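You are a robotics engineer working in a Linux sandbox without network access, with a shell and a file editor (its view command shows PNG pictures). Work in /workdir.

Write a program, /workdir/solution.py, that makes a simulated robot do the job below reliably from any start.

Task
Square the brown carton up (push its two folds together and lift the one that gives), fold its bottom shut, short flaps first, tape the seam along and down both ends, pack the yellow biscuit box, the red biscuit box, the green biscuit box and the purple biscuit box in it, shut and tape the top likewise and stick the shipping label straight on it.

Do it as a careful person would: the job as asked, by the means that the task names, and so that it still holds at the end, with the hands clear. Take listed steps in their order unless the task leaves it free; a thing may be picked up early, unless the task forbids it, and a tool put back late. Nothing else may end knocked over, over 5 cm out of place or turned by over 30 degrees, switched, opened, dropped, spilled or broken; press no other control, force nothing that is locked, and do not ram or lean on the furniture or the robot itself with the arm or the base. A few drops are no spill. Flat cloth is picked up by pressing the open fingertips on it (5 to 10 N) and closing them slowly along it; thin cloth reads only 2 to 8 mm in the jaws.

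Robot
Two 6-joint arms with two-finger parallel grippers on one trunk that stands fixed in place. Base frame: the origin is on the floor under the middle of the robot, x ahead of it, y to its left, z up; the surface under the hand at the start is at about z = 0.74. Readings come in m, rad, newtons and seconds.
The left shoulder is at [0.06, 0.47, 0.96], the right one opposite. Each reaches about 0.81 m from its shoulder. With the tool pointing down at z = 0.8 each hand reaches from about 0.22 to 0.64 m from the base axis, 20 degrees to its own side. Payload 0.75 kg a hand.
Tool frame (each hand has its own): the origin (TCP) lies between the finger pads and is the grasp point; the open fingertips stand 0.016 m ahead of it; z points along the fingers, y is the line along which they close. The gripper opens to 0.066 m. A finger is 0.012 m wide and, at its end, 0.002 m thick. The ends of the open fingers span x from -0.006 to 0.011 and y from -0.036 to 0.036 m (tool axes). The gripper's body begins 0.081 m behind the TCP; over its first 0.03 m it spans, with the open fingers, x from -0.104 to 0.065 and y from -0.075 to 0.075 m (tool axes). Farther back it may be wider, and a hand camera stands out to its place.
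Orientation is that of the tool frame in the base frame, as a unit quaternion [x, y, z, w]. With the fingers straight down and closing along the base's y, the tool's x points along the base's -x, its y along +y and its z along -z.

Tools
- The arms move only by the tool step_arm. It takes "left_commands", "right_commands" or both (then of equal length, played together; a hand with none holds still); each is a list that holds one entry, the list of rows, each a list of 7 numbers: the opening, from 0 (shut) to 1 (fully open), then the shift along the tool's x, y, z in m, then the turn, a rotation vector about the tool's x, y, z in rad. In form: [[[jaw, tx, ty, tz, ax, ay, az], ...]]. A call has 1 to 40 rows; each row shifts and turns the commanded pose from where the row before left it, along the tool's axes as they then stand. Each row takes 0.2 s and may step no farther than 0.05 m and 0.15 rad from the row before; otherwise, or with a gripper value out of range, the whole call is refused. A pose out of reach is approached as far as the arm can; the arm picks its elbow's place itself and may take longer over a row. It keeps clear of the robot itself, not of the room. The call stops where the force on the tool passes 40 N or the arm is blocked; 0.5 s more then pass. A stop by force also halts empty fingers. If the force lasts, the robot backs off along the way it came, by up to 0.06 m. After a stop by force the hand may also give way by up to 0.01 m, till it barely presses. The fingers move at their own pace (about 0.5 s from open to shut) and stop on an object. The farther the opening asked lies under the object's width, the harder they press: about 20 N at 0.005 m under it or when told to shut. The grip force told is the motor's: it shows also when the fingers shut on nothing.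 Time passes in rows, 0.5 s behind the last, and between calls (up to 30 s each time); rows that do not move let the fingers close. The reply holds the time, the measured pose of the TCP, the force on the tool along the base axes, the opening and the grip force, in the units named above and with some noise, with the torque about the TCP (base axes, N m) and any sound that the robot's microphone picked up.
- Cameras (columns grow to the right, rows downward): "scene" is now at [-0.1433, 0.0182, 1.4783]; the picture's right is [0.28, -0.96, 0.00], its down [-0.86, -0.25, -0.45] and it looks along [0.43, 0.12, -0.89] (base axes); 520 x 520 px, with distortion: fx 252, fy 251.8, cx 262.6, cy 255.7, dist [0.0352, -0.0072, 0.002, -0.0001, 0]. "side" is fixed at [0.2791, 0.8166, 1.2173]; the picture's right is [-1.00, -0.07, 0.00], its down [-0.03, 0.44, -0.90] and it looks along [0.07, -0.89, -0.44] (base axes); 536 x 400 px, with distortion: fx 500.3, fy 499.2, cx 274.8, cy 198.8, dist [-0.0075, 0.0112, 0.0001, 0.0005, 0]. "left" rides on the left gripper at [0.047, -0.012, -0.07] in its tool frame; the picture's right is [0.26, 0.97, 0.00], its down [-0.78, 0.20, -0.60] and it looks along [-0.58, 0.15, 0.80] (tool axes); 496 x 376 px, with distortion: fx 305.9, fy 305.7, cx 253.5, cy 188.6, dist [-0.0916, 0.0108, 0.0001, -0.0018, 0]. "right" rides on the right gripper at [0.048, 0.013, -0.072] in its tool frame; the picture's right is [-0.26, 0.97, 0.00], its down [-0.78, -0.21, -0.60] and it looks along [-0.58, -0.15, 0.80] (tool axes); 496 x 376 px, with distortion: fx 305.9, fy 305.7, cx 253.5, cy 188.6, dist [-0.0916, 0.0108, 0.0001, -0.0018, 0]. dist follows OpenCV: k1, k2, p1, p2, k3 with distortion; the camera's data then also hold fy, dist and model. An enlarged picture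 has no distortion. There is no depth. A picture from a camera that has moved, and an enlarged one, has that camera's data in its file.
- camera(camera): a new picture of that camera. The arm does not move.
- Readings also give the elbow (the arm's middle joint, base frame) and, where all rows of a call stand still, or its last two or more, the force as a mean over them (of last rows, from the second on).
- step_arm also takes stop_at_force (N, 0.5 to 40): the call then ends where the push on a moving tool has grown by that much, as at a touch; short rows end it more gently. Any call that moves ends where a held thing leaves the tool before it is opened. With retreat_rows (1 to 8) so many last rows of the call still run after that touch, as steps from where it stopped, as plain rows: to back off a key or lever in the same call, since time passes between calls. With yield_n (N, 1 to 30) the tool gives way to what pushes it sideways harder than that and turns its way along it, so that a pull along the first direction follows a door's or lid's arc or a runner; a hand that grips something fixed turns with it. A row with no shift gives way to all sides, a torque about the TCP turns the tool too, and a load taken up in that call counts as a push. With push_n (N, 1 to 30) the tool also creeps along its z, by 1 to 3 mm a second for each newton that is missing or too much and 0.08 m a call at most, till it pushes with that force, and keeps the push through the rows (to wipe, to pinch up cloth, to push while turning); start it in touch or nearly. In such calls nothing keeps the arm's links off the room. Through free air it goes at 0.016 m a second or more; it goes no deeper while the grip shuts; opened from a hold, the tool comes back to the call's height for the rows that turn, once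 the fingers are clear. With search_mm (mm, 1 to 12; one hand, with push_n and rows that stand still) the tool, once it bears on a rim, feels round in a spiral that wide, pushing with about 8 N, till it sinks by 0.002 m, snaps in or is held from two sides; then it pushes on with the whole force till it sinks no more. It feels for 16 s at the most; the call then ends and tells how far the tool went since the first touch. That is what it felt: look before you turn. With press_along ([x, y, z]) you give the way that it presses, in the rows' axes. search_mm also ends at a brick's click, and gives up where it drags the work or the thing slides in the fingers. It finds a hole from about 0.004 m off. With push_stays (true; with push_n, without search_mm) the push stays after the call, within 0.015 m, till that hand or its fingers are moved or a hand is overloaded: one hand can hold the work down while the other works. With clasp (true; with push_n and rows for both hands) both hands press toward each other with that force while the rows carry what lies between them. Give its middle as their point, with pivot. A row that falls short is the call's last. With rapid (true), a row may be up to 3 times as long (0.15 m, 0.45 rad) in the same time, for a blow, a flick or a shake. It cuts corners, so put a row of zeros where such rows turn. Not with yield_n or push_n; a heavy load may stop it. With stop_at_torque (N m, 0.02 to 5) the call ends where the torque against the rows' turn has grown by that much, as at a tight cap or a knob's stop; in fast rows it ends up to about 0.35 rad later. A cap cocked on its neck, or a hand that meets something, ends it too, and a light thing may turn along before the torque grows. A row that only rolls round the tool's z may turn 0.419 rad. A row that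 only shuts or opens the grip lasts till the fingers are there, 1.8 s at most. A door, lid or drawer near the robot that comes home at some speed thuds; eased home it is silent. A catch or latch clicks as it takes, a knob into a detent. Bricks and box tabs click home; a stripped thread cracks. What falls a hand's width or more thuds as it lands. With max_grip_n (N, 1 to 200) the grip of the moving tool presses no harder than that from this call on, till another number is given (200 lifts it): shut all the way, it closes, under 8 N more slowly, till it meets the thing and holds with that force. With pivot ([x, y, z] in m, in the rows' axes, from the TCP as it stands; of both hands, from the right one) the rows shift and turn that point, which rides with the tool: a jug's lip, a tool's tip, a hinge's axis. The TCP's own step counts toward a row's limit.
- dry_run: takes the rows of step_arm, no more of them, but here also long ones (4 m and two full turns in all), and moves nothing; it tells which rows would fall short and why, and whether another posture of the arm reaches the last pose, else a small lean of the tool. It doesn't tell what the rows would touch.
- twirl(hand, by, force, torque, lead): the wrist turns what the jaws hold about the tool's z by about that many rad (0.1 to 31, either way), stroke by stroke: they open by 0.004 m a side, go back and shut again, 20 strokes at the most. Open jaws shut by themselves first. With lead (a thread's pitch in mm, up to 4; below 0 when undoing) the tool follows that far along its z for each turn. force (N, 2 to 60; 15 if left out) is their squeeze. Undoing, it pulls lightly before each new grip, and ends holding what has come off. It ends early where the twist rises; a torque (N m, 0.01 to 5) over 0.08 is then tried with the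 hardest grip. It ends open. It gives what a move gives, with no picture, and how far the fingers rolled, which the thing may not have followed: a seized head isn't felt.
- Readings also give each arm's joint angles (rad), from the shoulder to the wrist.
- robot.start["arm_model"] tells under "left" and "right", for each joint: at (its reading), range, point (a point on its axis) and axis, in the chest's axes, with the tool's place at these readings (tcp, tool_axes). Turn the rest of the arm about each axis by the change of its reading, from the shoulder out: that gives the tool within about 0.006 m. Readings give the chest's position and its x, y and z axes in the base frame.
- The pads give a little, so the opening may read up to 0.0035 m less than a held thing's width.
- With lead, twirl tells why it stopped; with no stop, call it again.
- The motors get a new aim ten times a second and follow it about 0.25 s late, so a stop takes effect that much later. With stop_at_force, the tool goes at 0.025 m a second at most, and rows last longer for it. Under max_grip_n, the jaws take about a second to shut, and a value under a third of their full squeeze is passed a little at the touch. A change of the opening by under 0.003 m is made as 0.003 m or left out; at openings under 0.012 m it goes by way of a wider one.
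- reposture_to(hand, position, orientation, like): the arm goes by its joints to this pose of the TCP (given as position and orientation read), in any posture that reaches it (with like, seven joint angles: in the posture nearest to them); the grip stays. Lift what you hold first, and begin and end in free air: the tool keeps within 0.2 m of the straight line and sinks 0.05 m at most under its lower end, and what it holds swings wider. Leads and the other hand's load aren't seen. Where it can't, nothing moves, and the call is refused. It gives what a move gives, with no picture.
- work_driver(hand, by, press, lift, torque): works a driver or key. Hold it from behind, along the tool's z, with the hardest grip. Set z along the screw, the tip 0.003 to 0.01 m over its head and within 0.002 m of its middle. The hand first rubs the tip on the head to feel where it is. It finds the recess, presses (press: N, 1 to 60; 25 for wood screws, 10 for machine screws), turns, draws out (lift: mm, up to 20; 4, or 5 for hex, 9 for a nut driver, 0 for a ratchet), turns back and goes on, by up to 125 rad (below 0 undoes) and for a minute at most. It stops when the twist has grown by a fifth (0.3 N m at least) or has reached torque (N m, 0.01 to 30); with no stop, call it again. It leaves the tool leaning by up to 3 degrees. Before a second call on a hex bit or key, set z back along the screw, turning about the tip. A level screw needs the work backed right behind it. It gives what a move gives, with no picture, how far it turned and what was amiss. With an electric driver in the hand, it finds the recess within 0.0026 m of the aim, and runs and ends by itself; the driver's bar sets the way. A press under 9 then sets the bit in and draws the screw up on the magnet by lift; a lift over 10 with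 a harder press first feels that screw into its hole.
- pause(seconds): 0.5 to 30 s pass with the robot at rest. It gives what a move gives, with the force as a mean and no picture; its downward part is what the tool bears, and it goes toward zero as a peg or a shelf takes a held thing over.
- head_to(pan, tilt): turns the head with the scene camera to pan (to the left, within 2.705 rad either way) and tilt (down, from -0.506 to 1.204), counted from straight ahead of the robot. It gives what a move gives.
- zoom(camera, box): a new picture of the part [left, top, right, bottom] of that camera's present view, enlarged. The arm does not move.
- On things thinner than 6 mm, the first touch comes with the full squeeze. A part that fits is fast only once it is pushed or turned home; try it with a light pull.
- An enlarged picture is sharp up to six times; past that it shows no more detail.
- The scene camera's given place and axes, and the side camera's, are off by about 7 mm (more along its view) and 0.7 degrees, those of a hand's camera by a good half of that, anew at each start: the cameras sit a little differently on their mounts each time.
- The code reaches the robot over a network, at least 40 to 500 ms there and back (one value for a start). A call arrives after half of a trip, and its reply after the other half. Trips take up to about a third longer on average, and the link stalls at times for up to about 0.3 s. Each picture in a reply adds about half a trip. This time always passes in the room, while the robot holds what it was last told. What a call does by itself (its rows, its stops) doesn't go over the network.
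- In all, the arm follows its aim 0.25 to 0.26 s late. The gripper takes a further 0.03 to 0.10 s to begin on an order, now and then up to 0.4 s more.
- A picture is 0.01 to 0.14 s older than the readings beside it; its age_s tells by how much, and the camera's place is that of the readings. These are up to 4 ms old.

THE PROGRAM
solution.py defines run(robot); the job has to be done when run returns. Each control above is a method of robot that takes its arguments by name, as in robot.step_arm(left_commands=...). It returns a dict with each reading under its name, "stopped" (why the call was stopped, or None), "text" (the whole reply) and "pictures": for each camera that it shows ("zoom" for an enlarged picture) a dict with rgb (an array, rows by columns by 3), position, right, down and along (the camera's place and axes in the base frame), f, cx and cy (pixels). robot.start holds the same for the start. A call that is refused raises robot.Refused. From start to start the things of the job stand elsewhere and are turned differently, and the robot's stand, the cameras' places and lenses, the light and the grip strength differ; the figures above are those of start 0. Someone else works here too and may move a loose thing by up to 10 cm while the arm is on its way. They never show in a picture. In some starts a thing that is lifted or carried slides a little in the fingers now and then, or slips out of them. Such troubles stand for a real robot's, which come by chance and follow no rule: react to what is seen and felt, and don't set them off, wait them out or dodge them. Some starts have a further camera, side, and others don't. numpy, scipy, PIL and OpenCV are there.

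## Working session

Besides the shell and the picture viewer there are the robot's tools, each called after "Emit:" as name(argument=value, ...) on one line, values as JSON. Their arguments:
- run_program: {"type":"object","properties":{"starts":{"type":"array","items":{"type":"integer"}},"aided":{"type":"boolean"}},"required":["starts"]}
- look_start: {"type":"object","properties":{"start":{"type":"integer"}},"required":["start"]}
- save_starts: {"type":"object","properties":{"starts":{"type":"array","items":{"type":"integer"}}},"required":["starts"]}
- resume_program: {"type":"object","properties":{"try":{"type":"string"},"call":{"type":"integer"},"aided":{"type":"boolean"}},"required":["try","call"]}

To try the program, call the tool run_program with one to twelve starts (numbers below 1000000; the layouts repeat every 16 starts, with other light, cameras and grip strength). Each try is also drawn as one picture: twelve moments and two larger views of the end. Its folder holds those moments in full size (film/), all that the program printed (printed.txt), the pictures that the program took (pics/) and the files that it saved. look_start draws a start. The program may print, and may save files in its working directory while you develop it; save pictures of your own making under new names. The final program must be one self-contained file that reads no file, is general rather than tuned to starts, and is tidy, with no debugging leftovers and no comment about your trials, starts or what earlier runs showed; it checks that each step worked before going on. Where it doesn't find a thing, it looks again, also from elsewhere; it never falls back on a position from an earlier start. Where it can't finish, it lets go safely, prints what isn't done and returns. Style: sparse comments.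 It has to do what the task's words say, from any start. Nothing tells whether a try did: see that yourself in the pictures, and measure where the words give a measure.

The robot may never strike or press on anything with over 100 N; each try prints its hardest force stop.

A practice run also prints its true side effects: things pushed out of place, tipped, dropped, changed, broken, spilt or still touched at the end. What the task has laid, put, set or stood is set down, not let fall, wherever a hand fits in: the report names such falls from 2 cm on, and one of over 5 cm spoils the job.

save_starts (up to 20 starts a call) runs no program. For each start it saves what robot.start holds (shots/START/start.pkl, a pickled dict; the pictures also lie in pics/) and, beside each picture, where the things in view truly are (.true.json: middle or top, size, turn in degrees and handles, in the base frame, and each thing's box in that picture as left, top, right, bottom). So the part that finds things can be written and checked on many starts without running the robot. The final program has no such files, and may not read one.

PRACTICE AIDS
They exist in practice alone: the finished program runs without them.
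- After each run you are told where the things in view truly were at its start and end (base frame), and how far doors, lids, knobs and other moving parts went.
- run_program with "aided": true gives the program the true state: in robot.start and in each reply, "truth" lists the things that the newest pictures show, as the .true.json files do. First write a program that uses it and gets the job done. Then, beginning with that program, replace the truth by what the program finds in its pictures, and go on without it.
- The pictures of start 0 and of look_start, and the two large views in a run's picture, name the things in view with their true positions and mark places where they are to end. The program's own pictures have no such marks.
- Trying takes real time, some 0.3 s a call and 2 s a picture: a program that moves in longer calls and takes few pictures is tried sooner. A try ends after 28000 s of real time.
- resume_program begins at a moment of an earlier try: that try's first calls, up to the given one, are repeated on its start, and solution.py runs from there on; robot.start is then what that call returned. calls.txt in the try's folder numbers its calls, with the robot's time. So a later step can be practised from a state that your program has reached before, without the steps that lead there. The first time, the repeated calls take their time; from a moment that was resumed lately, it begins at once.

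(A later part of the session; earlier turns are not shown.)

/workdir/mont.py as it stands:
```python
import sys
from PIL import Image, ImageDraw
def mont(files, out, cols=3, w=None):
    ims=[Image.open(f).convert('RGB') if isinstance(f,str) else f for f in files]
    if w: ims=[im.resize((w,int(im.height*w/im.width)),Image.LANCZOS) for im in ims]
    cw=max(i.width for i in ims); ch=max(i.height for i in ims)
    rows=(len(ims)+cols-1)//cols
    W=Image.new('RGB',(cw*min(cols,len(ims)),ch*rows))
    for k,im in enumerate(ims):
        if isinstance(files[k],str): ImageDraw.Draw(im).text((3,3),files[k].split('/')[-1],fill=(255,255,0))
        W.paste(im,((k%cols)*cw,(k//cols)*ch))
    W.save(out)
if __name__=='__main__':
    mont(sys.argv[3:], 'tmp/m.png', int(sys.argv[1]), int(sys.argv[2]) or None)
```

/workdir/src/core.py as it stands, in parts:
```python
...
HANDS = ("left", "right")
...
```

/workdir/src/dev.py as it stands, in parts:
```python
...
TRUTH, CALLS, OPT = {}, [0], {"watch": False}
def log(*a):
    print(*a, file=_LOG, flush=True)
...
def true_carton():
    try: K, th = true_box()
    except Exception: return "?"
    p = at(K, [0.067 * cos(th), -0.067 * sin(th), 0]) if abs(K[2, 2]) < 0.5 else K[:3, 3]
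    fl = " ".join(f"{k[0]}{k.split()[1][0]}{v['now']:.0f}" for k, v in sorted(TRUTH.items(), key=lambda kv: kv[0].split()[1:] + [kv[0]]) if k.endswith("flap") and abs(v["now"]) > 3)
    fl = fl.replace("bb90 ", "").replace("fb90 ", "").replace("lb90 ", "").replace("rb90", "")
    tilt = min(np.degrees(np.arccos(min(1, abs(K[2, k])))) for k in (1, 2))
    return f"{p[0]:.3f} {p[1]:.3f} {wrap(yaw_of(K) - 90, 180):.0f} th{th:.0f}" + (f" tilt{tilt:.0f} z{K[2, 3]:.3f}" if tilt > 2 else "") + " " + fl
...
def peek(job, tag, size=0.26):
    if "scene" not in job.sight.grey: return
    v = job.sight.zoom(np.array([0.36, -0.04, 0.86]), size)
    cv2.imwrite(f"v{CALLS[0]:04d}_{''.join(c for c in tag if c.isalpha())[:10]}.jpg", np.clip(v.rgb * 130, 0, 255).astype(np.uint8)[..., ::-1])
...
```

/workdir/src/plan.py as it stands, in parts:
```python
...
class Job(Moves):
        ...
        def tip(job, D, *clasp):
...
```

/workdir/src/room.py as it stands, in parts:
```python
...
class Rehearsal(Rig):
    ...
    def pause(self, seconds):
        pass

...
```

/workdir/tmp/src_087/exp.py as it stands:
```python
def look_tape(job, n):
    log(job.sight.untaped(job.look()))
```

```bash
cd /workdir && cat src/core.py | sed -n 150,411p
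```

```text
    return min(options, key=lambda q: np.abs(q - near)[3:].sum(), default=None)


def pose_for(hand, q, faults=None):
    s = 1.0 if hand == "right" else -1.0
    base, zero, tool = faults or FAULTS[hand]
    head, lean, elbow, roll, pitch, spin = np.degrees(q + zero) * [s, 1, 1, s, 1, s]
    upper = turn(Z, head) @ turn(Y, lean)
    fore = upper @ turn(Y, elbow)
    R = fore @ turn(Z, roll) @ turn(Y, pitch) @ turn(Z, spin)
    return base @ frame(R, SHOULDER[hand] + upper @ [0.06, 0, 0.3] + FORE * fore[:, 2] + WRIST * R[:, 2]) @ tool


def yielding(hand, q, force):
    """How far the joints' aim has to lead for the fingertips to push with this force."""
    tips = [at(pose_for(hand, q + d), [0, 0, TIP]) for d in np.vstack([np.zeros(6), 1e-4 * np.eye(6)])]
    return (np.array(tips[1:]) - tips[0]) @ force / (1e-4 * STIFFNESS)


def slack(q):
    return -1.0 if q is None else min((q - LIMITS[:, 0]).min(), (LIMITS[:, 1] - q).min())


def between(A, B, step=0.02, swing=0.1):
    n = max(np.linalg.norm(B[:3, 3] - A[:3, 3]) / step, np.linalg.norm(rotvec(A[:3, :3].T @ B[:3, :3])) / swing)
    n = max(1, int(np.ceil(n - 1e-6)))
    return [blend(A, B, (k + 1) / n) for k in range(n)]


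def margin(hand, path, q):
    """How far a path stays from the joint limits and a straight wrist, and its last posture."""
    worst = 1.0
    for A, B in zip(path[:1] + path, path):
        for T in between(A, B, 0.03, 0.15):
            last, q = q, joints_for(hand, T, q)
            if q is None or worst < 0:
                return -1.0, last
            worst = min(worst, slack(q), abs(q[4]) - 0.12, 0.6 - np.abs(q - last).max())
    return worst, q


def best_posture(hand, path):
    """The posture to begin a path in, and the margin that it keeps."""
    rated = [(margin(hand, path, q)[0], q) for q in postures(hand, path[0])]
    return max(rated, key=lambda r: min(r[0], 0.25) - 0.02 * abs(r[1][3]), default=(-1.0, None))


class Arm:
    """One arm's aim, and the lead that its command needs to overcome joint friction."""

    def __init__(self, hand):
        self.hand, self.jaw = hand, 1.0
        self.band = np.array([[-6, -18, -4, -6, -5, -6], [6, 6, 12, 6, 4, 6]]) * 1e-3

    def rebase(self, pose, q, told=None):
        self.goal, self.cmd = pose, told
        self.q, self.lead, self.push = q, np.zeros(6), np.zeros(3)

    def command(self, T, q=None, push=None):
        q = joints_for(self.hand, T, self.q) if q is None else q
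        self.lead = np.clip(self.lead + 6 * (q - self.q), *self.band)
        self.push = self.push if push is None else push
        lead = self.lead + (yielding(self.hand, q, self.push) if self.push.any() else 0)
        last, self.goal, self.q, self.cmd = self.cmd, T, q, pose_for(self.hand, q + lead, FAULTLESS)
        D = inv(last) @ self.cmd
        over = max(np.linalg.norm(D[:3, 3]) / 0.0495, np.linalg.norm(rotvec(D[:3, :3])) / 0.1485)
        if over > 1:
            self.cmd = blend(last, self.cmd, 1 / over)
            D = inv(last) @ self.cmd
        return [float(v) for v in (self.jaw, *D[:3, 3], *rotvec(D[:3, :3]))]

    def learn(self, measured, retry):
        miss = wrap(self.q - joints_for(self.hand, measured, self.q), 2 * np.pi)
        for j, e in enumerate(np.clip(miss, -0.02, 0.02)):
            for side in (0, 1):
                if abs(self.lead[j] - self.band[side, j]) < 5e-4:
                    self.band[side, j] += e * (0.9 if retry else 0.4)
                    self.band[1 - side, j] += 0.25 * e
                    break
            if self.band[1, j] - self.band[0, j] < 0.004:
                self.band[:, j] = self.band[:, j].mean() + np.array([-0.002, 0.002])
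            if retry and abs(e) > (0.0012 if j < 3 else 0.003):
                self.lead[j] = self.band[int(e > 0), j]


class Rig:
    """The two arms, commanded by poses in the base frame."""

    floor = -0.6

    def __init__(self, robot):
        self.robot = robot
        self.reply, self.sounds, self.awake = robot.start, "", time.monotonic()
        self.room, self.in_the_way = {"deck": DECK}, set()
        self.load = {h: [] for h in HANDS}
        self.arms = {h: Arm(h) for h in HANDS}
        FAULTS.update(dict.fromkeys(HANDS, FAULTLESS))
        self.rebase(*HANDS)

    def told(self, hand):
        return frame(Rot.from_quat(self.reply[hand + "_orientation"]).as_matrix(), self.reply[hand + "_position"])

    def pose(self, hand):
        q = self.joints(hand)
        return self.told(hand) @ inv(pose_for(hand, q, FAULTLESS)) @ pose_for(hand, q)

    def tip(self, hand):
        return at(self.pose(hand), [0, 0, TIP])

    def goal(self, hand):
        return self.arms[hand].goal

    def lag(self, hand):
        return at(self.goal(hand), [0, 0, TIP]) - self.tip(hand)

    def step(self, **commands):
        self.reply = self.robot.step_arm(**commands)
        self.sounds += "".join(line for line in self.reply["text"].split("\n") if line.startswith("heard"))

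    def listen(self):
        """What has been heard since the last time."""
        sounds, self.sounds = self.sounds, ""
        return sounds

    def pause(self, seconds):
        self.reply = self.robot.pause(seconds=seconds)

    def keep_awake(self):
        """Keeps the link to the robot in use during long thought."""
        if time.monotonic() - self.awake > 60:
            self.pause(0.5)
            self.awake = time.monotonic()

    def joints(self, hand):
        return np.delete(np.array(self.reply[hand + "_joint angles"]), 2)

    def opening(self, hand):
        return self.reply[hand + "_opening"]

    def check_grip(self, hand, what, least, most):
        if not least <= self.opening(hand) <= most:
            raise Failed(f"the {what} is not in the {hand} hand")

    def move(self, left=None, right=None, speed=0.2, spin=0.65, jaw=None, push=None, rest=0):
        """Play both hands through their poses together; jaw and push map a hand to its new opening and force."""
        paths = {h: list(np.reshape(p, (-1, 4, 4))) for h, p in zip(HANDS, (left, right)) if p is not None}
        for h, width in (jaw or {}).items():
            self.arms[h].jaw = width
        for h in [*(jaw or {}), *(push or {})]:
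            paths.setdefault(h, [self.goal(h)])
        steps = {h: [self.goal(h)] for h in paths}
        for i in range(max(map(len, paths.values()))):
            ends = {h: (steps[h][-1], p[min(i, len(p) - 1)]) for h, p in paths.items()}
            n = max(max(np.linalg.norm(B[:3, 3] - A[:3, 3]) / min(0.2 * speed, 0.042),
                        np.linalg.norm(rotvec(A[:3, :3].T @ B[:3, :3])) / min(0.2 * spin, 0.135))
                    for A, B in ends.values())
            n = max(1, int(np.ceil(n - 1e-6)))
            for h, (A, B) in ends.items():
                steps[h] += [blend(A, B, (k + 1) / n) for k in range(n)]
        pushes = {h: (self.arms[h].push, np.array((push or {}).get(h, self.arms[h].push), float)) for h in steps}
        rise = max(int(np.linalg.norm(b - a) / 4) + 1 for a, b in pushes.values())
        steps = {h: s[1:] + s[-1:] * (rise + 1 - len(s)) for h, s in steps.items()}
        pushes = {h: list(np.linspace(a, b, len(steps[h]) + 1)[1:]) + [b] * rest for h, (a, b) in pushes.items()}
        self.play({h: s + s[-1:] * rest for h, s in steps.items()}, pushes)

    def play(self, steps, pushes):
        for h, s in steps.items():
            q = self.arms[h].q
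            for T in s:
                q = joints_for(h, T, q)
                if slack(q) < 0:
                    raise Failed(f"the {h} hand cannot reach {np.round(T[:3, 3], 2)}")
        for first in range(0, len(next(iter(steps.values()))), 40):
            rows = {h + "_commands": [[self.arms[h].command(T, push=f) for T, f in list(zip(s, pushes[h]))[first:first + 40]]]
                    for h, s in steps.items()}
            self.step(**rows)
            why = self.halted(steps)
            if why or max(np.linalg.norm(self.lag(h)) for h in steps) > 0.075:
                self.rebase(*(HANDS if self.reply["stopped"] else steps))
                raise Failed(why or "a hand was held back")

    def go(self, hand, path=None, **options):
        for name in ("jaw", "push"):
            if name in options:
                options[name] = {hand: options[name]}
        self.move(**{hand: path}, **options)

    def enter(self, hand, path):
        """Through free air to the first pose of a path, in a posture that can follow all of it."""
        path = list(np.reshape(path, (-1, 4, 4)))
        arm = self.arms[hand]
        rated = [(margin(hand, path, q)[0], q) for q in postures(hand, path[0])]
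        rated = sorted((r for r in rated if r[0] > 0), key=lambda r: 0.03 * np.abs(r[1] - arm.q).max() - min(r[0], 0.15))
        if not rated:
            raise Failed(f"the {hand} hand cannot follow its way from {np.round(path[0][:3, 3], 2)}")
        self.travel(hand, rated[0][1])

    def travel(self, hand, end):
        arm = self.arms[hand]
        shape = np.vstack([hand_points(frame(), max(arm.jaw, self.opening(hand) / 0.066)), *(b.points() for b in self.load[hand])])
        for _ in range(3):
            way = free_way(hand, arm.q, end, shape, [*self.room.values(), *self.blocks(OTHER[hand])])
            for first in range(0, len(way), 40):
                rows = [arm.command(pose_for(hand, q), q) for q in way[first:first + 40]]
                self.step(**{hand + "_commands": [rows]})
                if self.halted([hand]) or np.abs(self.joints(hand) - arm.q).max() > 0.4:
                    break
            else:
                return
            self.rebase(*(HANDS if self.reply["stopped"] else [hand]))
        raise Failed(f"the {hand} arm did not get to {np.round(pose_for(hand, end)[:3, 3], 2)}")

    def parked(self, hand):
        return np.allclose(self.goal(hand), PARK[hand], atol=0.05)

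    def park(self, *hands):
        for hand in hands or HANDS:
            if not self.parked(hand):
                self.enter(hand, PARK[hand])

    def fits(self, block):
        """Announce where the carton is about to be."""
        self.room["carton"] = block

    def blocks(self, hand):
        """The room that a hand takes up, with its forearm and its load."""
        arm = self.arms[hand]
        return [*carried(arm.goal, HAND + self.load[hand]), forearm(hand, arm.q)]

    def halted(self, hands):
        """Why the last call did not end as planned, or None."""
        short = [h for h in hands if f"{h} hand out of reach" in self.reply["text"]]
        return self.reply["stopped"] or (f"the {short[0]} hand fell short" if short else None)

    def rebase(self, *hands):
        """Make the measured poses the commanded ones, here as on the robot."""
        for h in hands:
            self.arms[h].rebase(self.pose(h), self.joints(h), self.told(h))

    def settle(self, *hands, within=0.0012, tries=3):
        """In free air, trim the command until the hands stand where they were aimed."""
        for n in range(tries + 1):
            off = [h for h in hands if np.linalg.norm(self.lag(h)) > within]
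            if not off or n == tries:
                break
            for h in off:
                self.arms[h].learn(self.pose(h), retry=True)
            self.move(**{h: self.goal(h) for h in off}, rest=1)

    def feel(self, *hands):
        """Lower the hands in small steps until each bears on something."""
        free = {h: self.lag(h)[2] for h in hands}
        for _ in range(12):
            going = [h for h in hands if free[h] - self.lag(h)[2] < 0.002]
            if not going:
                return
            self.move(**{h: shifted(self.goal(h), -0.0015 * Z) for h in going}, rest=1)
        raise Failed("the fingers met nothing")

    def place(self, left=None, right=None, within=0.0012, **options):
        self.move(left, right, rest=1, **options)
        self.settle(*[h for h, p in zip(HANDS, (left, right)) if p is not None], within=within)
```

```bash
cd /workdir && ls runs/090_start16/*.jpg | tail -32 | tr '\n' ' '; sed -n 230,245p runs/090_start16/calls.txt | cut -c1-250; python3 mont.py 3 450 runs/090_start16/v0194_carton.jpg runs/090_start16/v0233_137.jpg runs/090_start16/v0242_carton.jpg runs/090_start16/v0244_carton.jpg runs/090_start16/v0255_trouble.jpg runs/090_start16/v0300_trouble.jpg
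```

```text
runs/090_start16/v0268_yellow.jpg runs/090_start16/v0273_yellow.jpg runs/090_start16/v0274_confirm_red.jpg runs/090_start16/v0275_confirm_green.jpg runs/090_start16/v0276_green.jpg runs/090_start16/v0278_green.jpg runs/090_start16/v0283_green.jpg runs/090_start16/v0284_confirm_purple.jpg runs/090_start16/v0285_confirm_gun.jpg runs/090_start16/v0286_confirm_feeder.jpg runs/090_start16/v0288_purple.jpg runs/090_start16/v0291_confirm_purple.jpg runs/090_start16/v0296_near_purple.jpg runs/090_start16/v0299_grippedpur.jpg runs/090_start16/v0300_trouble.jpg runs/090_start16/v0310_confirm_yellow.jpg runs/090_start16/v0311_yellow.jpg runs/090_start16/v0313_yellow.jpg runs/090_start16/v0318_yellow.jpg runs/090_start16/v0319_confirm_red.jpg runs/090_start16/v0320_confirm_green.jpg runs/090_start16/v0321_green.jpg runs/090_start16/v0323_green.jpg runs/090_start16/v0328_green.jpg runs/090_start16/v0329_purple.jpg runs/090_start16/v0330_confirm_gun.jpg runs/090_start16/v0331_confirm_feeder.jpg runs/090_start16/v0332_purple.jpg runs/090_start16/v0335_confirm_purple.jpg runs/090_start16/v0340_near_purple.jpg runs/090_start16/v0343_grippedpur.jpg runs/090_start16/v0344_trouble.jpg 230 401.2 s step_arm
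231 402.7 s step_arm
232 404.4 s step_arm
233 404.6 s zoom
234 411.4 s pause
235 413.3 s step_arm
236 414.8 s step_arm
237 416.3 s step_arm
238 417.4 s step_arm
239 418.9 s step_arm
240 424.6 s step_arm
241 428.5 s step_arm
242 428.7 s zoom
243 429.3 s zoom
244 434.5 s zoom
245 445.4 s step_armTraceback (most recent call last):
  File "/workdir/mont.py", line 14, in <module>
    mont(sys.argv[3:], 'tmp/m.png', int(sys.argv[1]), int(sys.argv[2]) or None)
    ~~~~^^^^^^^^^^^^^^^^^^^^^^^^^^^^^^^^^^^^^^^^^^^^^^^^^^^^^^^^^^^^^^^^^^^^^^^
  File "/workdir/mont.py", line 4, in mont
    ims=[Image.open(f).convert('RGB') if isinstance(f,str) else f for f in files]
         ~~~~~~~~~~^^^
    fp = builtins.open(filename, "rb")
FileNotFoundError: [Errno 2] No such file or directory: 'runs/090_start16/v0233_137.jpg'
```

```bash
cd /workdir && ls runs/090_start16/ | grep -E "^v0(19|2[0-5])" | tr '\n' ' '; ls runs/090_start16/film | tr '\n' ' '; python3 mont.py 3 450 runs/090_start16/v0194_carton.jpg runs/090_start16/v0233_*.jpg runs/090_start16/v0242_carton.jpg runs/090_start16/v0244_carton.jpg runs/090_start16/v0255_trouble.jpg runs/090_start16/v0300_trouble.jpg
```

```text
v0194_carton.jpg v0195_confirm_yellow.jpg v0196_confirm_red.jpg v0197_confirm_green.jpg v0198_confirm_purple.jpg v0199_confirm_gun.jpg v0200_confirm_feeder.jpg v0207_confirm_carton.jpg v0224_.jpg v0228_.jpg v0233_.jpg v0242_carton.jpg v0244_carton.jpg v0249_carton.jpg v0254_carton.jpg v0255_trouble.jpg 00_0s.png 01_21s.png 02_47s.png 03_71s.png 04_96s.png 05_121s.png 06_197s.png 07_270s.png 08_340s.png 09_425s.png 10_531s.png 11_643s.png 
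```

View /workdir/tmp/m.png

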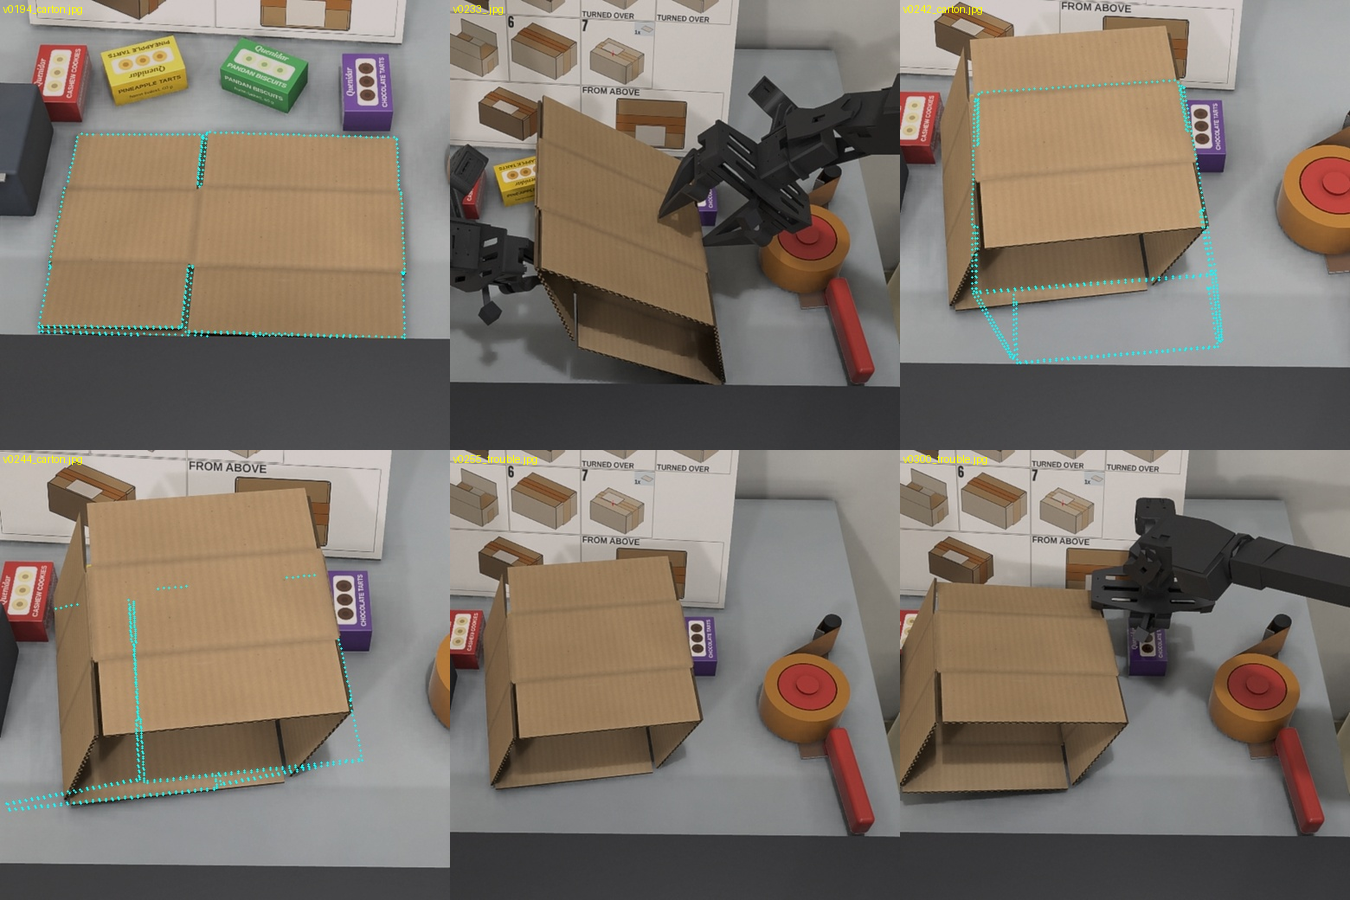

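```bash
cd /workdir && grep -n "square\b\|ahead 137\|137:" runs/08[89]*/log.txt runs/090*/log.txt | grep -E "rated|137:" | awk -F: '{print $1, $3, $4, $5}' | cut -c6-150 | paste - - | cut -c1-260; grep -A2 "ahead 137" runs/089*/log.txt runs/090*/log.txt | grep "see carton" | cut -c6-150
```

```text
089_start0/log.txt   rated square 0.97 [(0.334 0.127 -0) 2 0.12 -0.035 27]  	089_start0/log.txt   rated square 0.96 [(0.334 0.127 -0) 2 0.12 -0.035 27]  
089_start0/log.txt   rated square 0.96 [(0.334 0.127 -0) 2 0.12 -0.035 27]  	089_start0/log.txt   rated square 0.96 [(0.334 0.127 -0) 2 0.12 -0.035 27]  
089_start1/log.txt   rated square 0.87 [(0.331 -0.022 -2) 2 0.06 -0.025 15]  	089_start1/log.txt   rated square 0.86 [(0.330 -0.012 -1) 2 0.06 -0.025 15]  
089_start1/log.txt   246 137  lag [3 -5 8] [-1 -0 -1] o 0.0 66.0 0.321 -0.088 3 th135 tilt34 z0.866  	089_start12/log.txt   rated square 0.99 [(0.337 0.101 -1) 2 0.12 -0.025 15]  
089_start12/log.txt   162 137  lag [8 -2 8] [-2 -0 -3] o 0.0 65.9 0.335 -0.036 2 th135 tilt34 z0.866  	089_start13/log.txt   rated square 0.99 [(0.340 -0.027 -0) 2 0.06 -0.025 0]  
089_start13/log.txt   168 137  lag [5 -3 9] [-3 2 -3] o 0.0 66.0 0.339 -0.106 2 th135 tilt33 z0.864  	089_start15/log.txt   rated square -0.31 [(0.334 0.097 4) 2 0.12 0 0]  
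089_start15/log.txt   rated square -0.20 [(0.336 0.096 3) 2 0.12 0 0]  	089_start15/log.txt   rated square 0.06 [(0.338 0.102 2) 2 0.12 0 0]  
089_start15/log.txt   337 137  lag [7 -2 7] [0 1 -2] o 0.0 66.0 0.339 -0.036 2 th135 tilt34 z0.867  	089_start2/log.txt   rated square 0.90 [(0.343 -0.045 1) 2 0.06 -0.025 0]  
089_start2/log.txt   169 137  lag [4 -3 11] [-1 2 -2] o 0.0 65.9 0.342 -0.125 2 th135 tilt33 z0.864  	089_start4/log.txt   166 137  lag [7 -2 7] [-2 1 -4] o 0.0 65.9 0.339 -0.127 2 th135 tilt34 z0.865  
089_start5/log.txt   rated square -0.22 [(0.335 -0.071 2) 2 0.09 0 0]  	089_start5/log.txt   194 137  lag [1 -2 8] [-0 5 -2] o 0.0 66.1 0.337 -0.183 0 th135 tilt33 z0.865  
089_start6/log.txt   rated square -0.01 [(0.324 -0.020 -2) 2 0.09 -0.025 15]  	089_start6/log.txt   rated square -0.01 [(0.325 -0.020 -2) 2 0.09 -0.025 15]  
089_start6/log.txt   rated square -0.01 [(0.324 -0.020 -2) 2 0.09 -0.025 15]  	089_start6/log.txt   rated square -0.01 [(0.324 -0.020 -2) 2 0.09 -0.025 15]  
090_start16/log.txt   rated square 0.56 [(0.336 0.129 -1) 2 0.12 -0.035 27]  	090_start16/log.txt   232 137  lag [1 -6 7] [-0 -0 -4] o 0.0 66.0 0.324 -0.006 3 th135 tilt35 z0.868  
090_start17/log.txt   rated square 0.96 [(0.335 -0.028 -0) 2 0.03 -0.025 15]  	090_start17/log.txt   229 137  lag [1 -7 10] [-3 -0 -2] o 0.0 66.0 0.333 -0.076 1 th135 tilt34 z0.865  
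090_start19/log.txt   rated square 0.96 [(0.332 0.002 -0) 2 0.06 -0.025 15]  	090_start19/log.txt   rated square 0.95 [(0.333 0.006 -0) 2 0.09 -0.025 15]  
090_start19/log.txt   190 137  lag [6 -1 10] [-1 2 -2] o 0.0 65.9 0.317 -0.102 6 th135 tilt34 z0.866  	090_start22/log.txt   rated square 0.70 [(0.320 -0.018 0) 2 0.09 -0.035 27]  
090_start22/log.txt   211 137  lag [3 -9 13] [-3 8 4] o 0.0 66.0 0.309 -0.161 9 th135 tilt17 z0.837  	090_start23/log.txt   rated square 0.99 [(0.332 -0.020 2) 2 0.09 -0.025 0]  
090_start23/log.txt   177 137  lag [7 -4 10] [-0 0 -3] o 0.0 65.9 0.330 -0.128 4 th135 tilt33 z0.865  	090_start24/log.txt   rated square 0.96 [(0.336 0.020 0) 2 0.12 -0.025 27]  
090_start24/log.txt   176 137  lag [1 -5 12] [-2 2 -1] o 0.0 65.9 0.329 -0.119 5 th135 tilt34 z0.866  	090_start26/log.txt   179 137  lag [0 -5 11] [-2 0 -3] o 0.0 65.7 0.334 -0.098 1 th135 tilt33 z0.864  
090_start29/log.txt   199 137  lag [-3 -4 7] [1 2 -1] o 0.0 66.0 0.337 -0.104 0 th135 tilt34 z0.865  	090_start31/log.txt   rated square 0.99 [(0.336 0.111 0) 2 0.12 -0.025 0]  
090_start31/log.txt   219 137  lag [2 -4 12] [-0 0 -3] o 0.0 65.9 0.336 -0.028 2 th135 tilt32 z0.864  	
089_start1/log.txt-  256 see carton [0.323 -0.0699 2.26 82.8] 0.78 ?
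089_start12/log.txt-  172 see carton [0.34 -0.0186 1.58 84.9] 0.73 ?
089_start13/log.txt-  178 see carton [0.341 -0.0889 2.3 84.6] 0.82 ?
089_start15/log.txt-  347 see carton [0.342 -0.0186 2.23 85.3] 0.78 ?
089_start2/log.txt-  179 see carton [0.345 -0.109 2.05 82.1] 0.76 ?
089_start4/log.txt-  176 see carton [0.34 -0.111 1.39 85.9] 0.81 ?
089_start5/log.txt-  204 see carton [0.339 -0.173 0.74 90] 0.74 0.338 -0.173 1 th90 
090_start16/log.txt-  242 see carton [0.345 0.0253 5.75 98] 0.12 ?
090_start16/log.txt-  244 see carton [0.406 0.104 8.38 8.47] 0.32 ?
090_start17/log.txt-  239 see carton [0.331 -0.0759 2.07 76.8] 0.29 ?
090_start17/log.txt-  241 see carton [0.33 -0.108 1.52 91.5] 0.65 ?
090_start19/log.txt-  200 see carton [0.312 -0.0996 4.35 90.3] 0.77 ?
090_start22/log.txt-  221 see carton [0.307 -0.137 6.63 91] 0.74 ?
090_start23/log.txt-  187 see carton [0.333 -0.109 3.53 86.3] 0.73 ?
090_start24/log.txt-  186 see carton [0.327 -0.127 4.06 91.1] 0.72 ?
090_start26/log.txt-  189 see carton [0.335 -0.0858 2.28 87.7] 0.80 ?
090_start29/log.txt-  209 see carton [0.336 -0.0913 1.57 86.2] 0.75 ?
090_start31/log.txt-  229 see carton [0.338 -0.0106 2.13 86.7] 0.78 ?
```

View /workdir/runs/090_start16/film/09_425s.png

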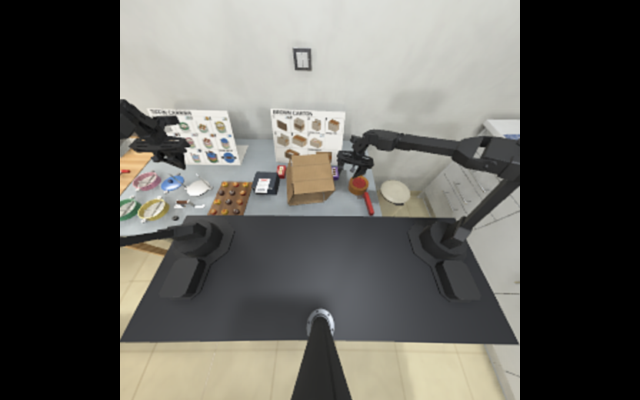

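```bash
cd /workdir && cat src/dev.py; cat src/exp.py; cat B; ls runs/090_start16 | grep -v jpg; ls runs/090_start16/pics | sed -n '60,75p'
```

```text
import json, pickle, os, sys, types, traceback, time
np.set_printoptions(precision=4, suppress=True, linewidth=220)
_LOG = open("log.txt", "w")
TRUTH, CALLS, OPT = {}, [0], {"watch": False}
def log(*a):
    print(*a, file=_LOG, flush=True)
def fmt(c):
    if isinstance(c, np.ndarray) and c.shape == (4, 4): return '(%.3f %.3f %.0f)' % tuple(place_of(c))
    if isinstance(c, (tuple, list, np.ndarray)): return '[' + ' '.join(map(fmt, c)) + ']'
    return '%.3g' % c if isinstance(c, (float, np.floating)) else str(c)
def mm(v): return '[' + ' '.join('%.0f' % (1000 * x) for x in v) + ']'
class Counter:
    def __init__(self, robot):
        self._r, self.start, self.Refused = robot, robot.start, robot.Refused
    def __getattr__(self, k):
        f = getattr(self._r, k)
        def call(**kw):
            CALLS[0] += 1
            r = f(**kw)
            if k in ("zoom", "camera") and "truth" in r:
                TRUTH.clear(); TRUTH.update({t["name"].replace("brown carton ", "").replace(" biscuit box", ""): t for t in r["truth"]})
            hs = " ".join(l for l in r["text"].split("\n") if l.startswith("heard"))
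            if r.get("stopped"): log(f"!! {CALLS[0]} {k}", r["stopped"][:100], hs)
            elif hs: log(f"   {CALLS[0]}", hs[:100])
            if k == "step_arm":
                extra = [l for l in r["text"].split("\n") if l.strip() and not l.startswith(("time_s", "left_", "right_", "chest", "head", "left joints", "right joints", "truth", "heard", "stop"))]
                if extra: log(f"?? {CALLS[0]}", str(extra)[:250])
            return r
        return call
def true_box():
    t = TRUTH
    th = [t[k]["now"] if k != "back wall" else 180 - t[k]["now"] for k in ("right wall", "left wall", "back wall") if k in t]
    th = th[0] if th else 90.0
    c, s = cos(th), sin(th)
    o = np.array([-0.067 * c, 0.067 * s, 0])
    loc = {"left wall": (0.1 - 0.134 * c, 0.134 * s, 0), "right wall": (-0.1, 0, 0), "back wall": (-0.1 - 0.134 * c, 0.134 * s, 0)}
    for e, sg in (("bottom", -1), ("top", 1)):
        loc.update({f"front {e} flap": (0, -0.0015, sg * 0.0455), f"back {e} flap": (-0.134 * c, 0.134 * s + 0.0015, sg * 0.0455),
                    f"left {e} flap": (0.1015 - 0.067 * c, 0.067 * s, sg * 0.042), f"right {e} flap": (-0.1015 - 0.067 * c, 0.067 * s, sg * 0.042)})
    A, B = [], []
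    for k, p in loc.items():
        if k in t: A.append(np.array(p) - o); B.append(t[k]["pivot"])
        if k in t and k.endswith("wall"): A.append(np.array(p) - o - 0.06 * Z); B.append(t[k]["pivot"] + 0.06 * np.array(t[k]["axis"]))
    if "brown carton" in t: A.append(np.array([0, -0.0015, 0]) - o); B.append(t["brown carton"]["centre"])
    A, B = np.array(A), np.array(B); assert len(A) >= 3
    R = Rot.align_vectors(B - B.mean(0), A - A.mean(0))[0].as_matrix()
    return frame(R, B.mean(0) - R @ A.mean(0)), th
def true_carton():
    try: K, th = true_box()
    except Exception: return "?"
    p = at(K, [0.067 * cos(th), -0.067 * sin(th), 0]) if abs(K[2, 2]) < 0.5 else K[:3, 3]
    fl = " ".join(f"{k[0]}{k.split()[1][0]}{v['now']:.0f}" for k, v in sorted(TRUTH.items(), key=lambda kv: kv[0].split()[1:] + [kv[0]]) if k.endswith("flap") and abs(v["now"]) > 3)
    fl = fl.replace("bb90 ", "").replace("fb90 ", "").replace("lb90 ", "").replace("rb90", "")
    tilt = min(np.degrees(np.arccos(min(1, abs(K[2, k])))) for k in (1, 2))
    return f"{p[0]:.3f} {p[1]:.3f} {wrap(yaw_of(K) - 90, 180):.0f} th{th:.0f}" + (f" tilt{tilt:.0f} z{K[2, 3]:.3f}" if tilt > 2 else "") + " " + fl
def true_gun(rig):
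    g = TRUTH["red tape gun"]; h = np.array(g["handles"][0]); d = np.array(g["centre"]) - h
    return frame(Rot.align_vectors([unit(d), rig.pose("right")[:3, 1]], [unit([0.093, 0.017, 0]), Y], weights=[100, 1])[0].as_matrix(), h)
_fit, LAST = fit, []
def fit(views, model, guess, doubt, screens=()):
    x, share = _fit(views, model, guess, doubt, screens); LAST.append((views[0], model(*x), screens, share)); del LAST[:-40]
    return x, share
def overlay(name, v, parts, screens):
    im = np.clip(v.rgb * 130, 0, 255).astype(np.uint8).copy()
    for u, w in v.outline(parts, screens)[2]: cv2.circle(im, (int(round(u)), int(round(w))), 1, (0, 255, 255), -1)
    cv2.imwrite(f"v{CALLS[0]:04d}_{name.replace(' ', '_')}.jpg", im[..., ::-1])
def sight_note(self, name, *w):
    if name in HANDS: return (w[0] < 7 or w[1] > 0.9) and log("  align", name, *map(fmt, w[:3]))
    if name == "contents": return log(f"  {CALLS[0]} contents", w[0])
    if name == "tape":
        im = np.clip(w[0].rgb * 150, 0, 255).astype(np.uint8).copy()
        for u, v in w[0].project(w[1]): cv2.circle(im, (int(round(u)), int(round(v))), 1, (0, 255, 255), -1)
        cv2.imwrite(f"v{CALLS[0]:04d}_tape.jpg", im[..., ::-1])
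        return log(f"  {CALLS[0]} tape", *(["%.2f" % v for v in w[2]] if w[2].max() > 0.75 else ["ok %.2f" % w[2].max()]))
    x, share, t = w[0], w[1], ""
    for v, parts, screens, s in LAST[::-1]:
        if s == share: overlay(name, v, parts, screens); break
    if name.startswith("confirm"):
        if (share > 0.45 and np.hypot(*x[:2]) < 0.0055) or w[2] <= 25: return
    elif name == "carton": t = true_carton()
    elif name in TRUTH:
        b = TRUTH[name]; e = x[:2] - b["centre"][:2]; a = wrap(x[2] - b["yaw"], 180); t = f"err {mm(e)} {a:.0f}"
        if np.linalg.norm(e) < 0.003 and abs(a) < 4 and share > 0.6: return
    elif name == "gun" and "red tape gun" in TRUTH:
        g = TRUTH["red tape gun"]; t = f"err {mm(x[:2] - at(flat(*g['handles'][0], g['yaw']), ROLL)[:2])} {x[2] - g['yaw']:.0f}"
    elif name in ("feeder", "label") and "shipping label" in TRUTH:
        b = TRUTH["shipping label"]; t = f"true {b['centre']} {b['yaw']} {b['tilt']}"
    elif name == "held":
        if "red tape gun" not in TRUTH: return
        G = true_gun(self.rig); E = LAST[-1][1][3].T[:3, 3]; H = inv(self.rig.pose("right")) @ G
        return log(f"  {CALLS[0]} held {share:.2f} err", mm(E - at(G, ROLLER)), "psi", round(np.degrees(np.arctan2(H[0, 0], H[2, 0]))))
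    log(f"  {CALLS[0]} see {name}", fmt(x), f"{share:.2f}", *w[2:], t)
Sight.note = sight_note
def job_note(self, tag, *w):
    rig = self.rig
    if isinstance(rig, Rehearsal): return
    if tag == "step":
        log(f"## step {w[0]} {list(WORK)[w[0]]} try {w[1]} call {CALLS[0]} t={rig.reply['time_s']:.0f} real={time.time() - T0:.0f}")
        if not w[1]: checkpoint(self, w[0])
        if w[0] >= OPT.get("stop", 99) or w[1] >= OPT.get("tries", 9): raise SystemError("stop")
    elif tag == "trouble":
        log("!! TROUBLE", CALLS[0], str(w[0])[:110], [f.name for f in traceback.extract_tb(w[0].__traceback__)[1:] if f.name not in ("play", "move", "go", "both", "perform")])
        peek(self, "trouble")
    elif w or tag.startswith("rated"):
        if not tag.endswith("1.00") or "rehearse" in tag: log("  " + tag, *map(fmt, w))
    else:
        out = [f"  {CALLS[0]} {tag}: lag"] + [mm(rig.lag(h)) for h in HANDS] + ["o", *[round(1000 * rig.opening(h), 1) for h in HANDS]]
        if OPT["watch"]:
            peek(self, tag); out += [true_carton()]
            if "red tape gun" in TRUTH and TRUTH["red tape gun"]["centre"][2] > 0.78:
                D = inv(self.C) @ true_gun(rig); out += ["roller", mm(at(D, ROLLER)), "lean", round(np.degrees(np.arctan2(-D[1, 0], -D[2, 0])))]
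            log(*out)
Moves.note = job_note
def peek(job, tag, size=0.26):
    if "scene" not in job.sight.grey: return
    v = job.sight.zoom(np.array([0.36, -0.04, 0.86]), size)
    cv2.imwrite(f"v{CALLS[0]:04d}_{''.join(c for c in tag if c.isalpha())[:10]}.jpg", np.clip(v.rgb * 130, 0, 255).astype(np.uint8)[..., ::-1])
def as_module():
    m = types.ModuleType(Rig.__module__); m.__dict__.update(globals()); sys.modules[Rig.__module__] = m
def checkpoint(job, n):
    robot = job.rig.robot; job.rig.robot = job.sight.robot = None
    pickle.dump((CALLS[0], n, job, dict(FAULTS)), open(f"cp{n}.pkl", "wb")); job.rig.robot = job.sight.robot = robot
T0 = time.time()
def run(robot):
    import warnings; warnings.simplefilter('ignore')
    as_module(); OPT.update(OPTIONS); robot = Counter(robot)
    try:
        if OPT.get("cp"):
            CALLS[0], n, job, faults = pickle.load(open("/workdir/runs/" + OPT["cp"], "rb")); FAULTS.update(faults); job.rig.robot = job.sight.robot = robot; job.rig.sounds = ""; job.packed = set(job.packed); job.plans = getattr(job, "plans", {}); job.rig.awake = time.monotonic()
            if OPT.get("call"): CALLS[0] = OPT["call"]; job.rig.reply = robot.start; job.rig.rebase(*HANDS)
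        else:
            rig = Rig(robot); job, n = Job(rig, Sight(rig)), 0
        OPT.get("main", carry_out)(job, n)
        peek(job, "end", 0.15); log("## end", CALLS[0], true_carton(), f"real={time.time() - T0:.0f}")
    except Exception as e:
        log("!! CRASH", repr(e), [(f.name, f.lineno) for f in traceback.extract_tb(e.__traceback__)[1:]])
def closeup(job, hand, P, name):
    pic = job.rig.robot.camera(camera=hand)["pictures"][hand]
    v = job.sight.hand_view(hand, (job.rig.joints(hand), pic)); u, w = v.project(P)
    u, w = int(np.clip(u, 70, 420)), int(np.clip(w, 55, 320))
    cv2.imwrite(f"z{CALLS[0]:04d}_{name}.jpg", job.rig.robot.zoom(camera=hand, box=[u - 66, w - 50, u + 66, w + 50])["pictures"]["zoom"]["rgb"][..., ::-1])
def crack(job, n):
    rig, table = job.rig, {1: 0.0, -1: 0.0}
    F, _ = job.sight.unsquared(job.C); x, forward = -0.025, 15
    dz = {1: 0.0, -1: 0.0}
    def fold(s, angle, tilt=0.0, back=0.0, up=0.0):
        y, z = s * back - LONG, table[s] + up + 0.003 + dz[s]
        if s > 0: return F @ tip_at([x, y + 2 * LONG, z - 0.0015], leaning(34, forward), -0.0015)
        return F @ tip_at([0, y - 2 * WIDE * cos(angle), z + 2 * WIDE * sin(angle)], leaning(-14), -0.033)
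    def tips(): return np.array([at(inv(F) @ rig.pose(hand), [0, side, TIP]) for hand, side in zip(HANDS, (-0.0015, -0.033))])
    def tell(tag):
        t = tips(); job.sight.zoom(F[:3, 3], 0.25)
        log(CALLS[0], tag, "L", mm(t[0] - [x, LONG, table[1]]), "R", mm(t[1] - [0, -LONG - 2 * WIDE, table[-1]]), true_carton(), [round(TRUTH[k]["now"], 1) for k in TRUTH if k.endswith("wall")])
    def press(angle, force, down):
        along = F[:3, :3] @ unit([0, LONG + WIDE * cos(angle), -WIDE * sin(angle)])
        job.both(fold, (angle,), speed=0.03, push={hand: -s * force * along - Z * down * (s > 0) for hand, s in SIGNS}, rest=1)
        tell(f"{angle} {force}")
    rig.move(jaw={"left": 0, "right": 1})
    job.enter_both(fold, (2, 0, 0.012, 0.1), (2, 0, 0.012))
    job.both(fold, (2, 0, 0.012, 0.012), speed=0.1, rest=1); rig.settle(*HANDS, within=0.002)
    job.both(fold, (0, 0, 0.012, -0.004), speed=0.015, push=dict.fromkeys(HANDS, -3 * Z), rest=1)
    table = dict(zip(table, tips()[:, 2])); log("table", mm(table.values()))
    for k, (dl, down, dr) in enumerate(((-0.0015, 3, 0), (-0.0015, 3, -0.003), (-0.0015, 3, -0.006), (0, 0, 0))):
        dz.update({1: dl, -1: dr}); log("variant", dl, down, dr)
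        job.both(fold, (2, 0, 0.01), speed=0.03, push={"left": -down * Z, "right": 0 * Z}, rest=1)
        rig.settle(*HANDS[bool(down):], within=0.0007); tell("back")
        press(2, 5, down)
        if k == 0: closeup(job, "left", at(F, [x, LONG, 0.003]), "A"); closeup(job, "right", at(F, [0, -0.234, 0.007]), "B")
        for a, f in ((6, 8), (7.5, 20), (13, 19)): press(a, f, down)
        press(2, 5, down)
        job.both(fold, (2, 0, 0.012, 0.003), speed=0.03, push=squeeze(F, 0), rest=1)
        F, _ = job.sight.unsquared(F)
#!/bin/bash
# ./B 'dict(...)' : build the practice program with these options; src/exp.py is appended if EXP=1
cd /workdir; cat src/core.py src/room.py src/eye.py src/sight.py src/job.py src/plan.py src/dev.py $([ -n "$EXP" ] && echo src/exp.py) > solution.py
echo "OPTIONS = dict($1)" >> solution.py; python3 -m pyflakes solution.py 2>/dev/null | grep -v "imported but\|redefinition"; python3 -c "import ast;ast.parse(open('solution.py').read())"
calls.txt
cp0.pkl
cp1.pkl
film
film.png
log.txt
pics
printed.txt
solution.py
042_left.png
045_left.json
045_left.png
049_left.json
049_left.png
052_left.json
052_left.png
056_left.json
056_left.png
060_left.json
060_left.png
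064_left.json
064_left.png
068_left.json
068_left.png
072_left.json
```

```bash
cd /workdir && cat > src/exp.py <<'EOF'
def glimpse(job, n):
    for _ in range(2):
        peek(job, "now"); log(CALLS[0], true_carton(), [np.round(job.rig.tip(h), 3) for h in HANDS]); job.rig.pause(2)
EOF
EXP=1 ./B 'cp="090_start16/cp1.pkl", call=237, main=glimpse'
```

```text
(no output)
```

Emit:
resume_program(try="090_start16", call=237, aided=true)

```text
start 16: the program ran to its end; ended at 423 s after 5 calls; force stops 0; side effects: parcel right is still touched; parcel left is still touched; picture: runs/091_start16/film.png
truly, at the start (base frame, m): brown carton middle [0.251, 0.016, 0.742], turned -102.0 degrees; yellow biscuit box middle [0.527, 0.162, 0.756], turned 110.0 degrees; brown carton inside top [0.212, 0.024, 0.811], turned -102.0 degrees; red biscuit box middle [0.4, 0.151, 0.756], turned 57.0 degrees; green biscuit box middle [0.523, 0.033, 0.756], turned -115.0 degrees; purple biscuit box middle [0.419, -0.078, 0.756], turned 0.0 degrees; shipping label middle [0.362, 0.313, 0.815], turned -91.0 degrees; label feeder middle [0.4, 0.312, 0.777], turned -91.0 degrees; brown carton front top flap middle [0.33, 0.0, 0.742], turned to 0.0 degrees (shut 90.0, open 0.0); brown carton left top flap middle [0.332, 0.032, 0.748], turned to 0.0 degrees (shut 90.0, open 0.0); brown carton back top flap middle [0.302, -0.133, 0.75], turned to 0.0 degrees (shut 90.0, open 0.0); brown carton left wall middle [0.258, 0.048, 0.748], turned to 2.0 degrees (shut 90.0, open 0.0); brown carton back wall middle [0.224, -0.116, 0.75], turned to 178.0 degrees (shut 90.0, open 0.0); red tape gun middle [0.368, -0.222, 0.769], turned 7.0 degrees; cashew cookie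 middle [0.349, 0.437, 0.759], turned 51.0 degrees; baked pineapple tart middle [0.407, 0.437, 0.759], turned -43.0 degrees
truly, at the end (base frame, m): brown carton middle [0.327, 0.01, 0.747], turned -86.0 degrees; yellow biscuit box middle [0.527, 0.162, 0.756], turned 110.0 degrees; brown carton inside top [0.288, 0.003, 0.816], turned -86.0 degrees; red biscuit box middle [0.508, 0.249, 0.756], turned 0.0 degrees; green biscuit box middle [0.523, 0.033, 0.756], turned -115.0 degrees; purple biscuit box middle [0.501, -0.075, 0.756], turned 1.0 degrees; shipping label middle [0.362, 0.313, 0.815], turned -91.0 degrees; brown carton left wall middle [0.32, 0.108, 0.822], turned to 90.5 degrees (shut 90.0, open 0.0); brown carton back wall middle [0.327, 0.004, 0.886], turned to 89.5 degrees (shut 90.0, open 0.0); brown carton left bottom flap middle [0.244, 0.103, 0.822], turned to 0.0 degrees (shut 90.0, open 0.0); brown carton right wall middle [0.335, -0.095, 0.811], turned to 90.5 degrees (shut 90.0, open 0.0); brown carton back bottom flap middle [0.248, -0.002, 0.886], turned to 0.0 degrees (shut 90.0, open 0.0); brown carton back top flap middle [0.407, 0.009, 0.886], turned to 0.4 degrees (shut 90.0, open 0.0); brown carton left top flap middle [0.396, 0.114, 0.822], turned to 0.3 degrees (shut 90.0, open 0.0); brown carton right bottom flap middle [0.259, -0.1, 0.811], turned to -0.0 degrees (shut 90.0, open 0.0); brown carton right top flap middle [0.411, -0.089, 0.811], turned to 0.0 degrees (shut 90.0, open 0.0)
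truly, parts that move: brown carton front top flap turns from 90 (shut) to 0 (open) degrees: 0 at the start, 0 to 1 on the way, 1 at the end; brown carton left top flap turns from 90 (shut) to 0 (open) degrees: 0 at the start, 0 to 0.3 on the way, 0.3 at the end; brown carton back top flap turns from 90 (shut) to 0 (open) degrees: 0 at the start, 0 to 0.5 on the way, 0.4 at the end; brown carton left wall turns from 90 (shut) to 0 (open) degrees: 2 at the start, 2 to 135 on the way, 90.5 at the end; brown carton back wall turns from 90 (shut) to 0 (open) degrees: 178 at the start, 45 to 178 on the way, 89.5 at the end; brown carton left bottom flap turns from 90 (shut) to 0 (open) degrees: 0 at the start, 0 to 0 on the way, 0 at the end; brown carton front bottom flap turns from 90 (shut) to 0 (open) degrees: 0 at the start, 0 to 0.1 on the way, 0.1 at the end; brown carton back bottom flap turns from 90 (shut) to 0 (open) degrees: 0 at the start, 0 to 0 on the way, 0 at the end
```

```bash
cd /workdir && cat runs/091_start16/log.txt; EXP=1 ./B 'cp="090_start16/cp1.pkl", call=239, main=glimpse'
```

```text
238 0.327 0.010 4 th91 tilt3 z0.817  [array([0.298, 0.112, 0.755]), array([ 0.331, -0.066,  0.887])]
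240 0.327 0.010 4 th90 tilt3 z0.817  [array([0.299, 0.112, 0.754]), array([ 0.331, -0.066,  0.887])]
## end 242 0.327 0.010 4 th90 tilt3 z0.817  real=134
```

Emit:
resume_program(try="090_start16", call=239, aided=true)

```text
start 16: the program ran to its end; ended at 425 s after 5 calls; force stops 0; side effects: parcel left is still touched; picture: runs/092_start16/film.png
truly, at the start (base frame, m): brown carton middle [0.251, 0.016, 0.742], turned -102.0 degrees; yellow biscuit box middle [0.527, 0.162, 0.756], turned 110.0 degrees; brown carton inside top [0.212, 0.024, 0.811], turned -102.0 degrees; red biscuit box middle [0.4, 0.151, 0.756], turned 57.0 degrees; green biscuit box middle [0.523, 0.033, 0.756], turned -115.0 degrees; purple biscuit box middle [0.419, -0.078, 0.756], turned 0.0 degrees; shipping label middle [0.362, 0.313, 0.815], turned -91.0 degrees; label feeder middle [0.4, 0.312, 0.777], turned -91.0 degrees; brown carton front top flap middle [0.33, 0.0, 0.742], turned to 0.0 degrees (shut 90.0, open 0.0); brown carton left top flap middle [0.332, 0.032, 0.748], turned to 0.0 degrees (shut 90.0, open 0.0); brown carton back top flap middle [0.302, -0.133, 0.75], turned to 0.0 degrees (shut 90.0, open 0.0); brown carton left wall middle [0.258, 0.048, 0.748], turned to 2.0 degrees (shut 90.0, open 0.0); brown carton back wall middle [0.224, -0.116, 0.75], turned to 178.0 degrees (shut 90.0, open 0.0); red tape gun middle [0.368, -0.222, 0.769], turned 7.0 degrees; cashew cookie middle [0.349, 0.437, 0.759], turned 51.0 degrees; baked pineapple tart middle [0.407, 0.437, 0.759], turned -43.0 degrees
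truly, at the end (base frame, m): brown carton middle [0.336, 0.061, 0.774], turned -82.0 degrees; yellow biscuit box middle [0.527, 0.162, 0.756], turned 110.0 degrees; red biscuit box middle [0.508, 0.249, 0.756], turned 0.0 degrees; green biscuit box middle [0.523, 0.033, 0.756], turned -115.0 degrees; purple biscuit box middle [0.501, -0.075, 0.756], turned 1.0 degrees; shipping label middle [0.362, 0.313, 0.815], turned -91.0 degrees; brown carton left wall middle [0.328, 0.116, 0.863], turned to 72.5 degrees (shut 90.0, open 0.0); brown carton left bottom flap middle [0.253, 0.105, 0.863], turned to 0.0 degrees (shut 90.0, open 0.0); brown carton back wall middle [0.348, -0.019, 0.886], turned to 107.5 degrees (shut 90.0, open 0.0); brown carton left top flap middle [0.404, 0.127, 0.863], turned to 0.3 degrees (shut 90.0, open 0.0); brown carton back bottom flap middle [0.269, -0.031, 0.886], turned to 0.0 degrees (shut 90.0, open 0.0); brown carton front bottom flap middle [0.257, 0.049, 0.774], turned to 0.1 degrees (shut 90.0, open 0.0); brown carton front top flap middle [0.416, 0.072, 0.774], turned to 1.0 degrees (shut 90.0, open 0.0); brown carton back top flap middle [0.427, -0.008, 0.886], turned to 0.4 degrees (shut 90.0, open 0.0); brown carton right wall middle [0.356, -0.075, 0.797], turned to 72.5 degrees (shut 90.0, open 0.0); brown carton right bottom flap middle [0.281, -0.085, 0.797], turned to -0.0 degrees (shut 90.0, open 0.0)
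truly, parts that move: brown carton front top flap turns from 90 (shut) to 0 (open) degrees: 0 at the start, 0 to 1 on the way, 1 at the end; brown carton left top flap turns from 90 (shut) to 0 (open) degrees: 0 at the start, 0 to 0.3 on the way, 0.3 at the end; brown carton back top flap turns from 90 (shut) to 0 (open) degrees: 0 at the start, 0 to 0.4 on the way, 0.4 at the end; brown carton left wall turns from 90 (shut) to 0 (open) degrees: 2 at the start, 2 to 90.8 on the way, 72.5 at the end; brown carton back wall turns from 90 (shut) to 0 (open) degrees: 178 at the start, 89.2 to 178 on the way, 107.5 at the end; brown carton left bottom flap turns from 90 (shut) to 0 (open) degrees: 0 at the start, 0 to 0 on the way, 0 at the end; brown carton right wall turns from 90 (shut) to 0 (open) degrees: 90.8 at the start, 72.5 to 90.8 on the way, 72.5 at the end; brown carton back bottom flap turns from 90 (shut) to 0 (open) degrees: 0 at the start, 0 to 0 on the way, 0 at the end
```

```bash
cd /workdir && cat runs/092_start16/log.txt; python3 mont.py 2 500 runs/091_start16/v0238_now.jpg runs/092_start16/v0240_now.jpg
```

```text
240 0.337 0.059 8 th74 tilt19 z0.831  [array([0.302, 0.153, 0.809]), array([ 0.331, -0.109,  0.934])]
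242 0.336 0.060 8 th72 tilt19 z0.830  [array([0.302, 0.154, 0.809]), array([ 0.332, -0.109,  0.936])]
## end 244 0.337 0.060 8 th72 tilt19 z0.830  real=5
```

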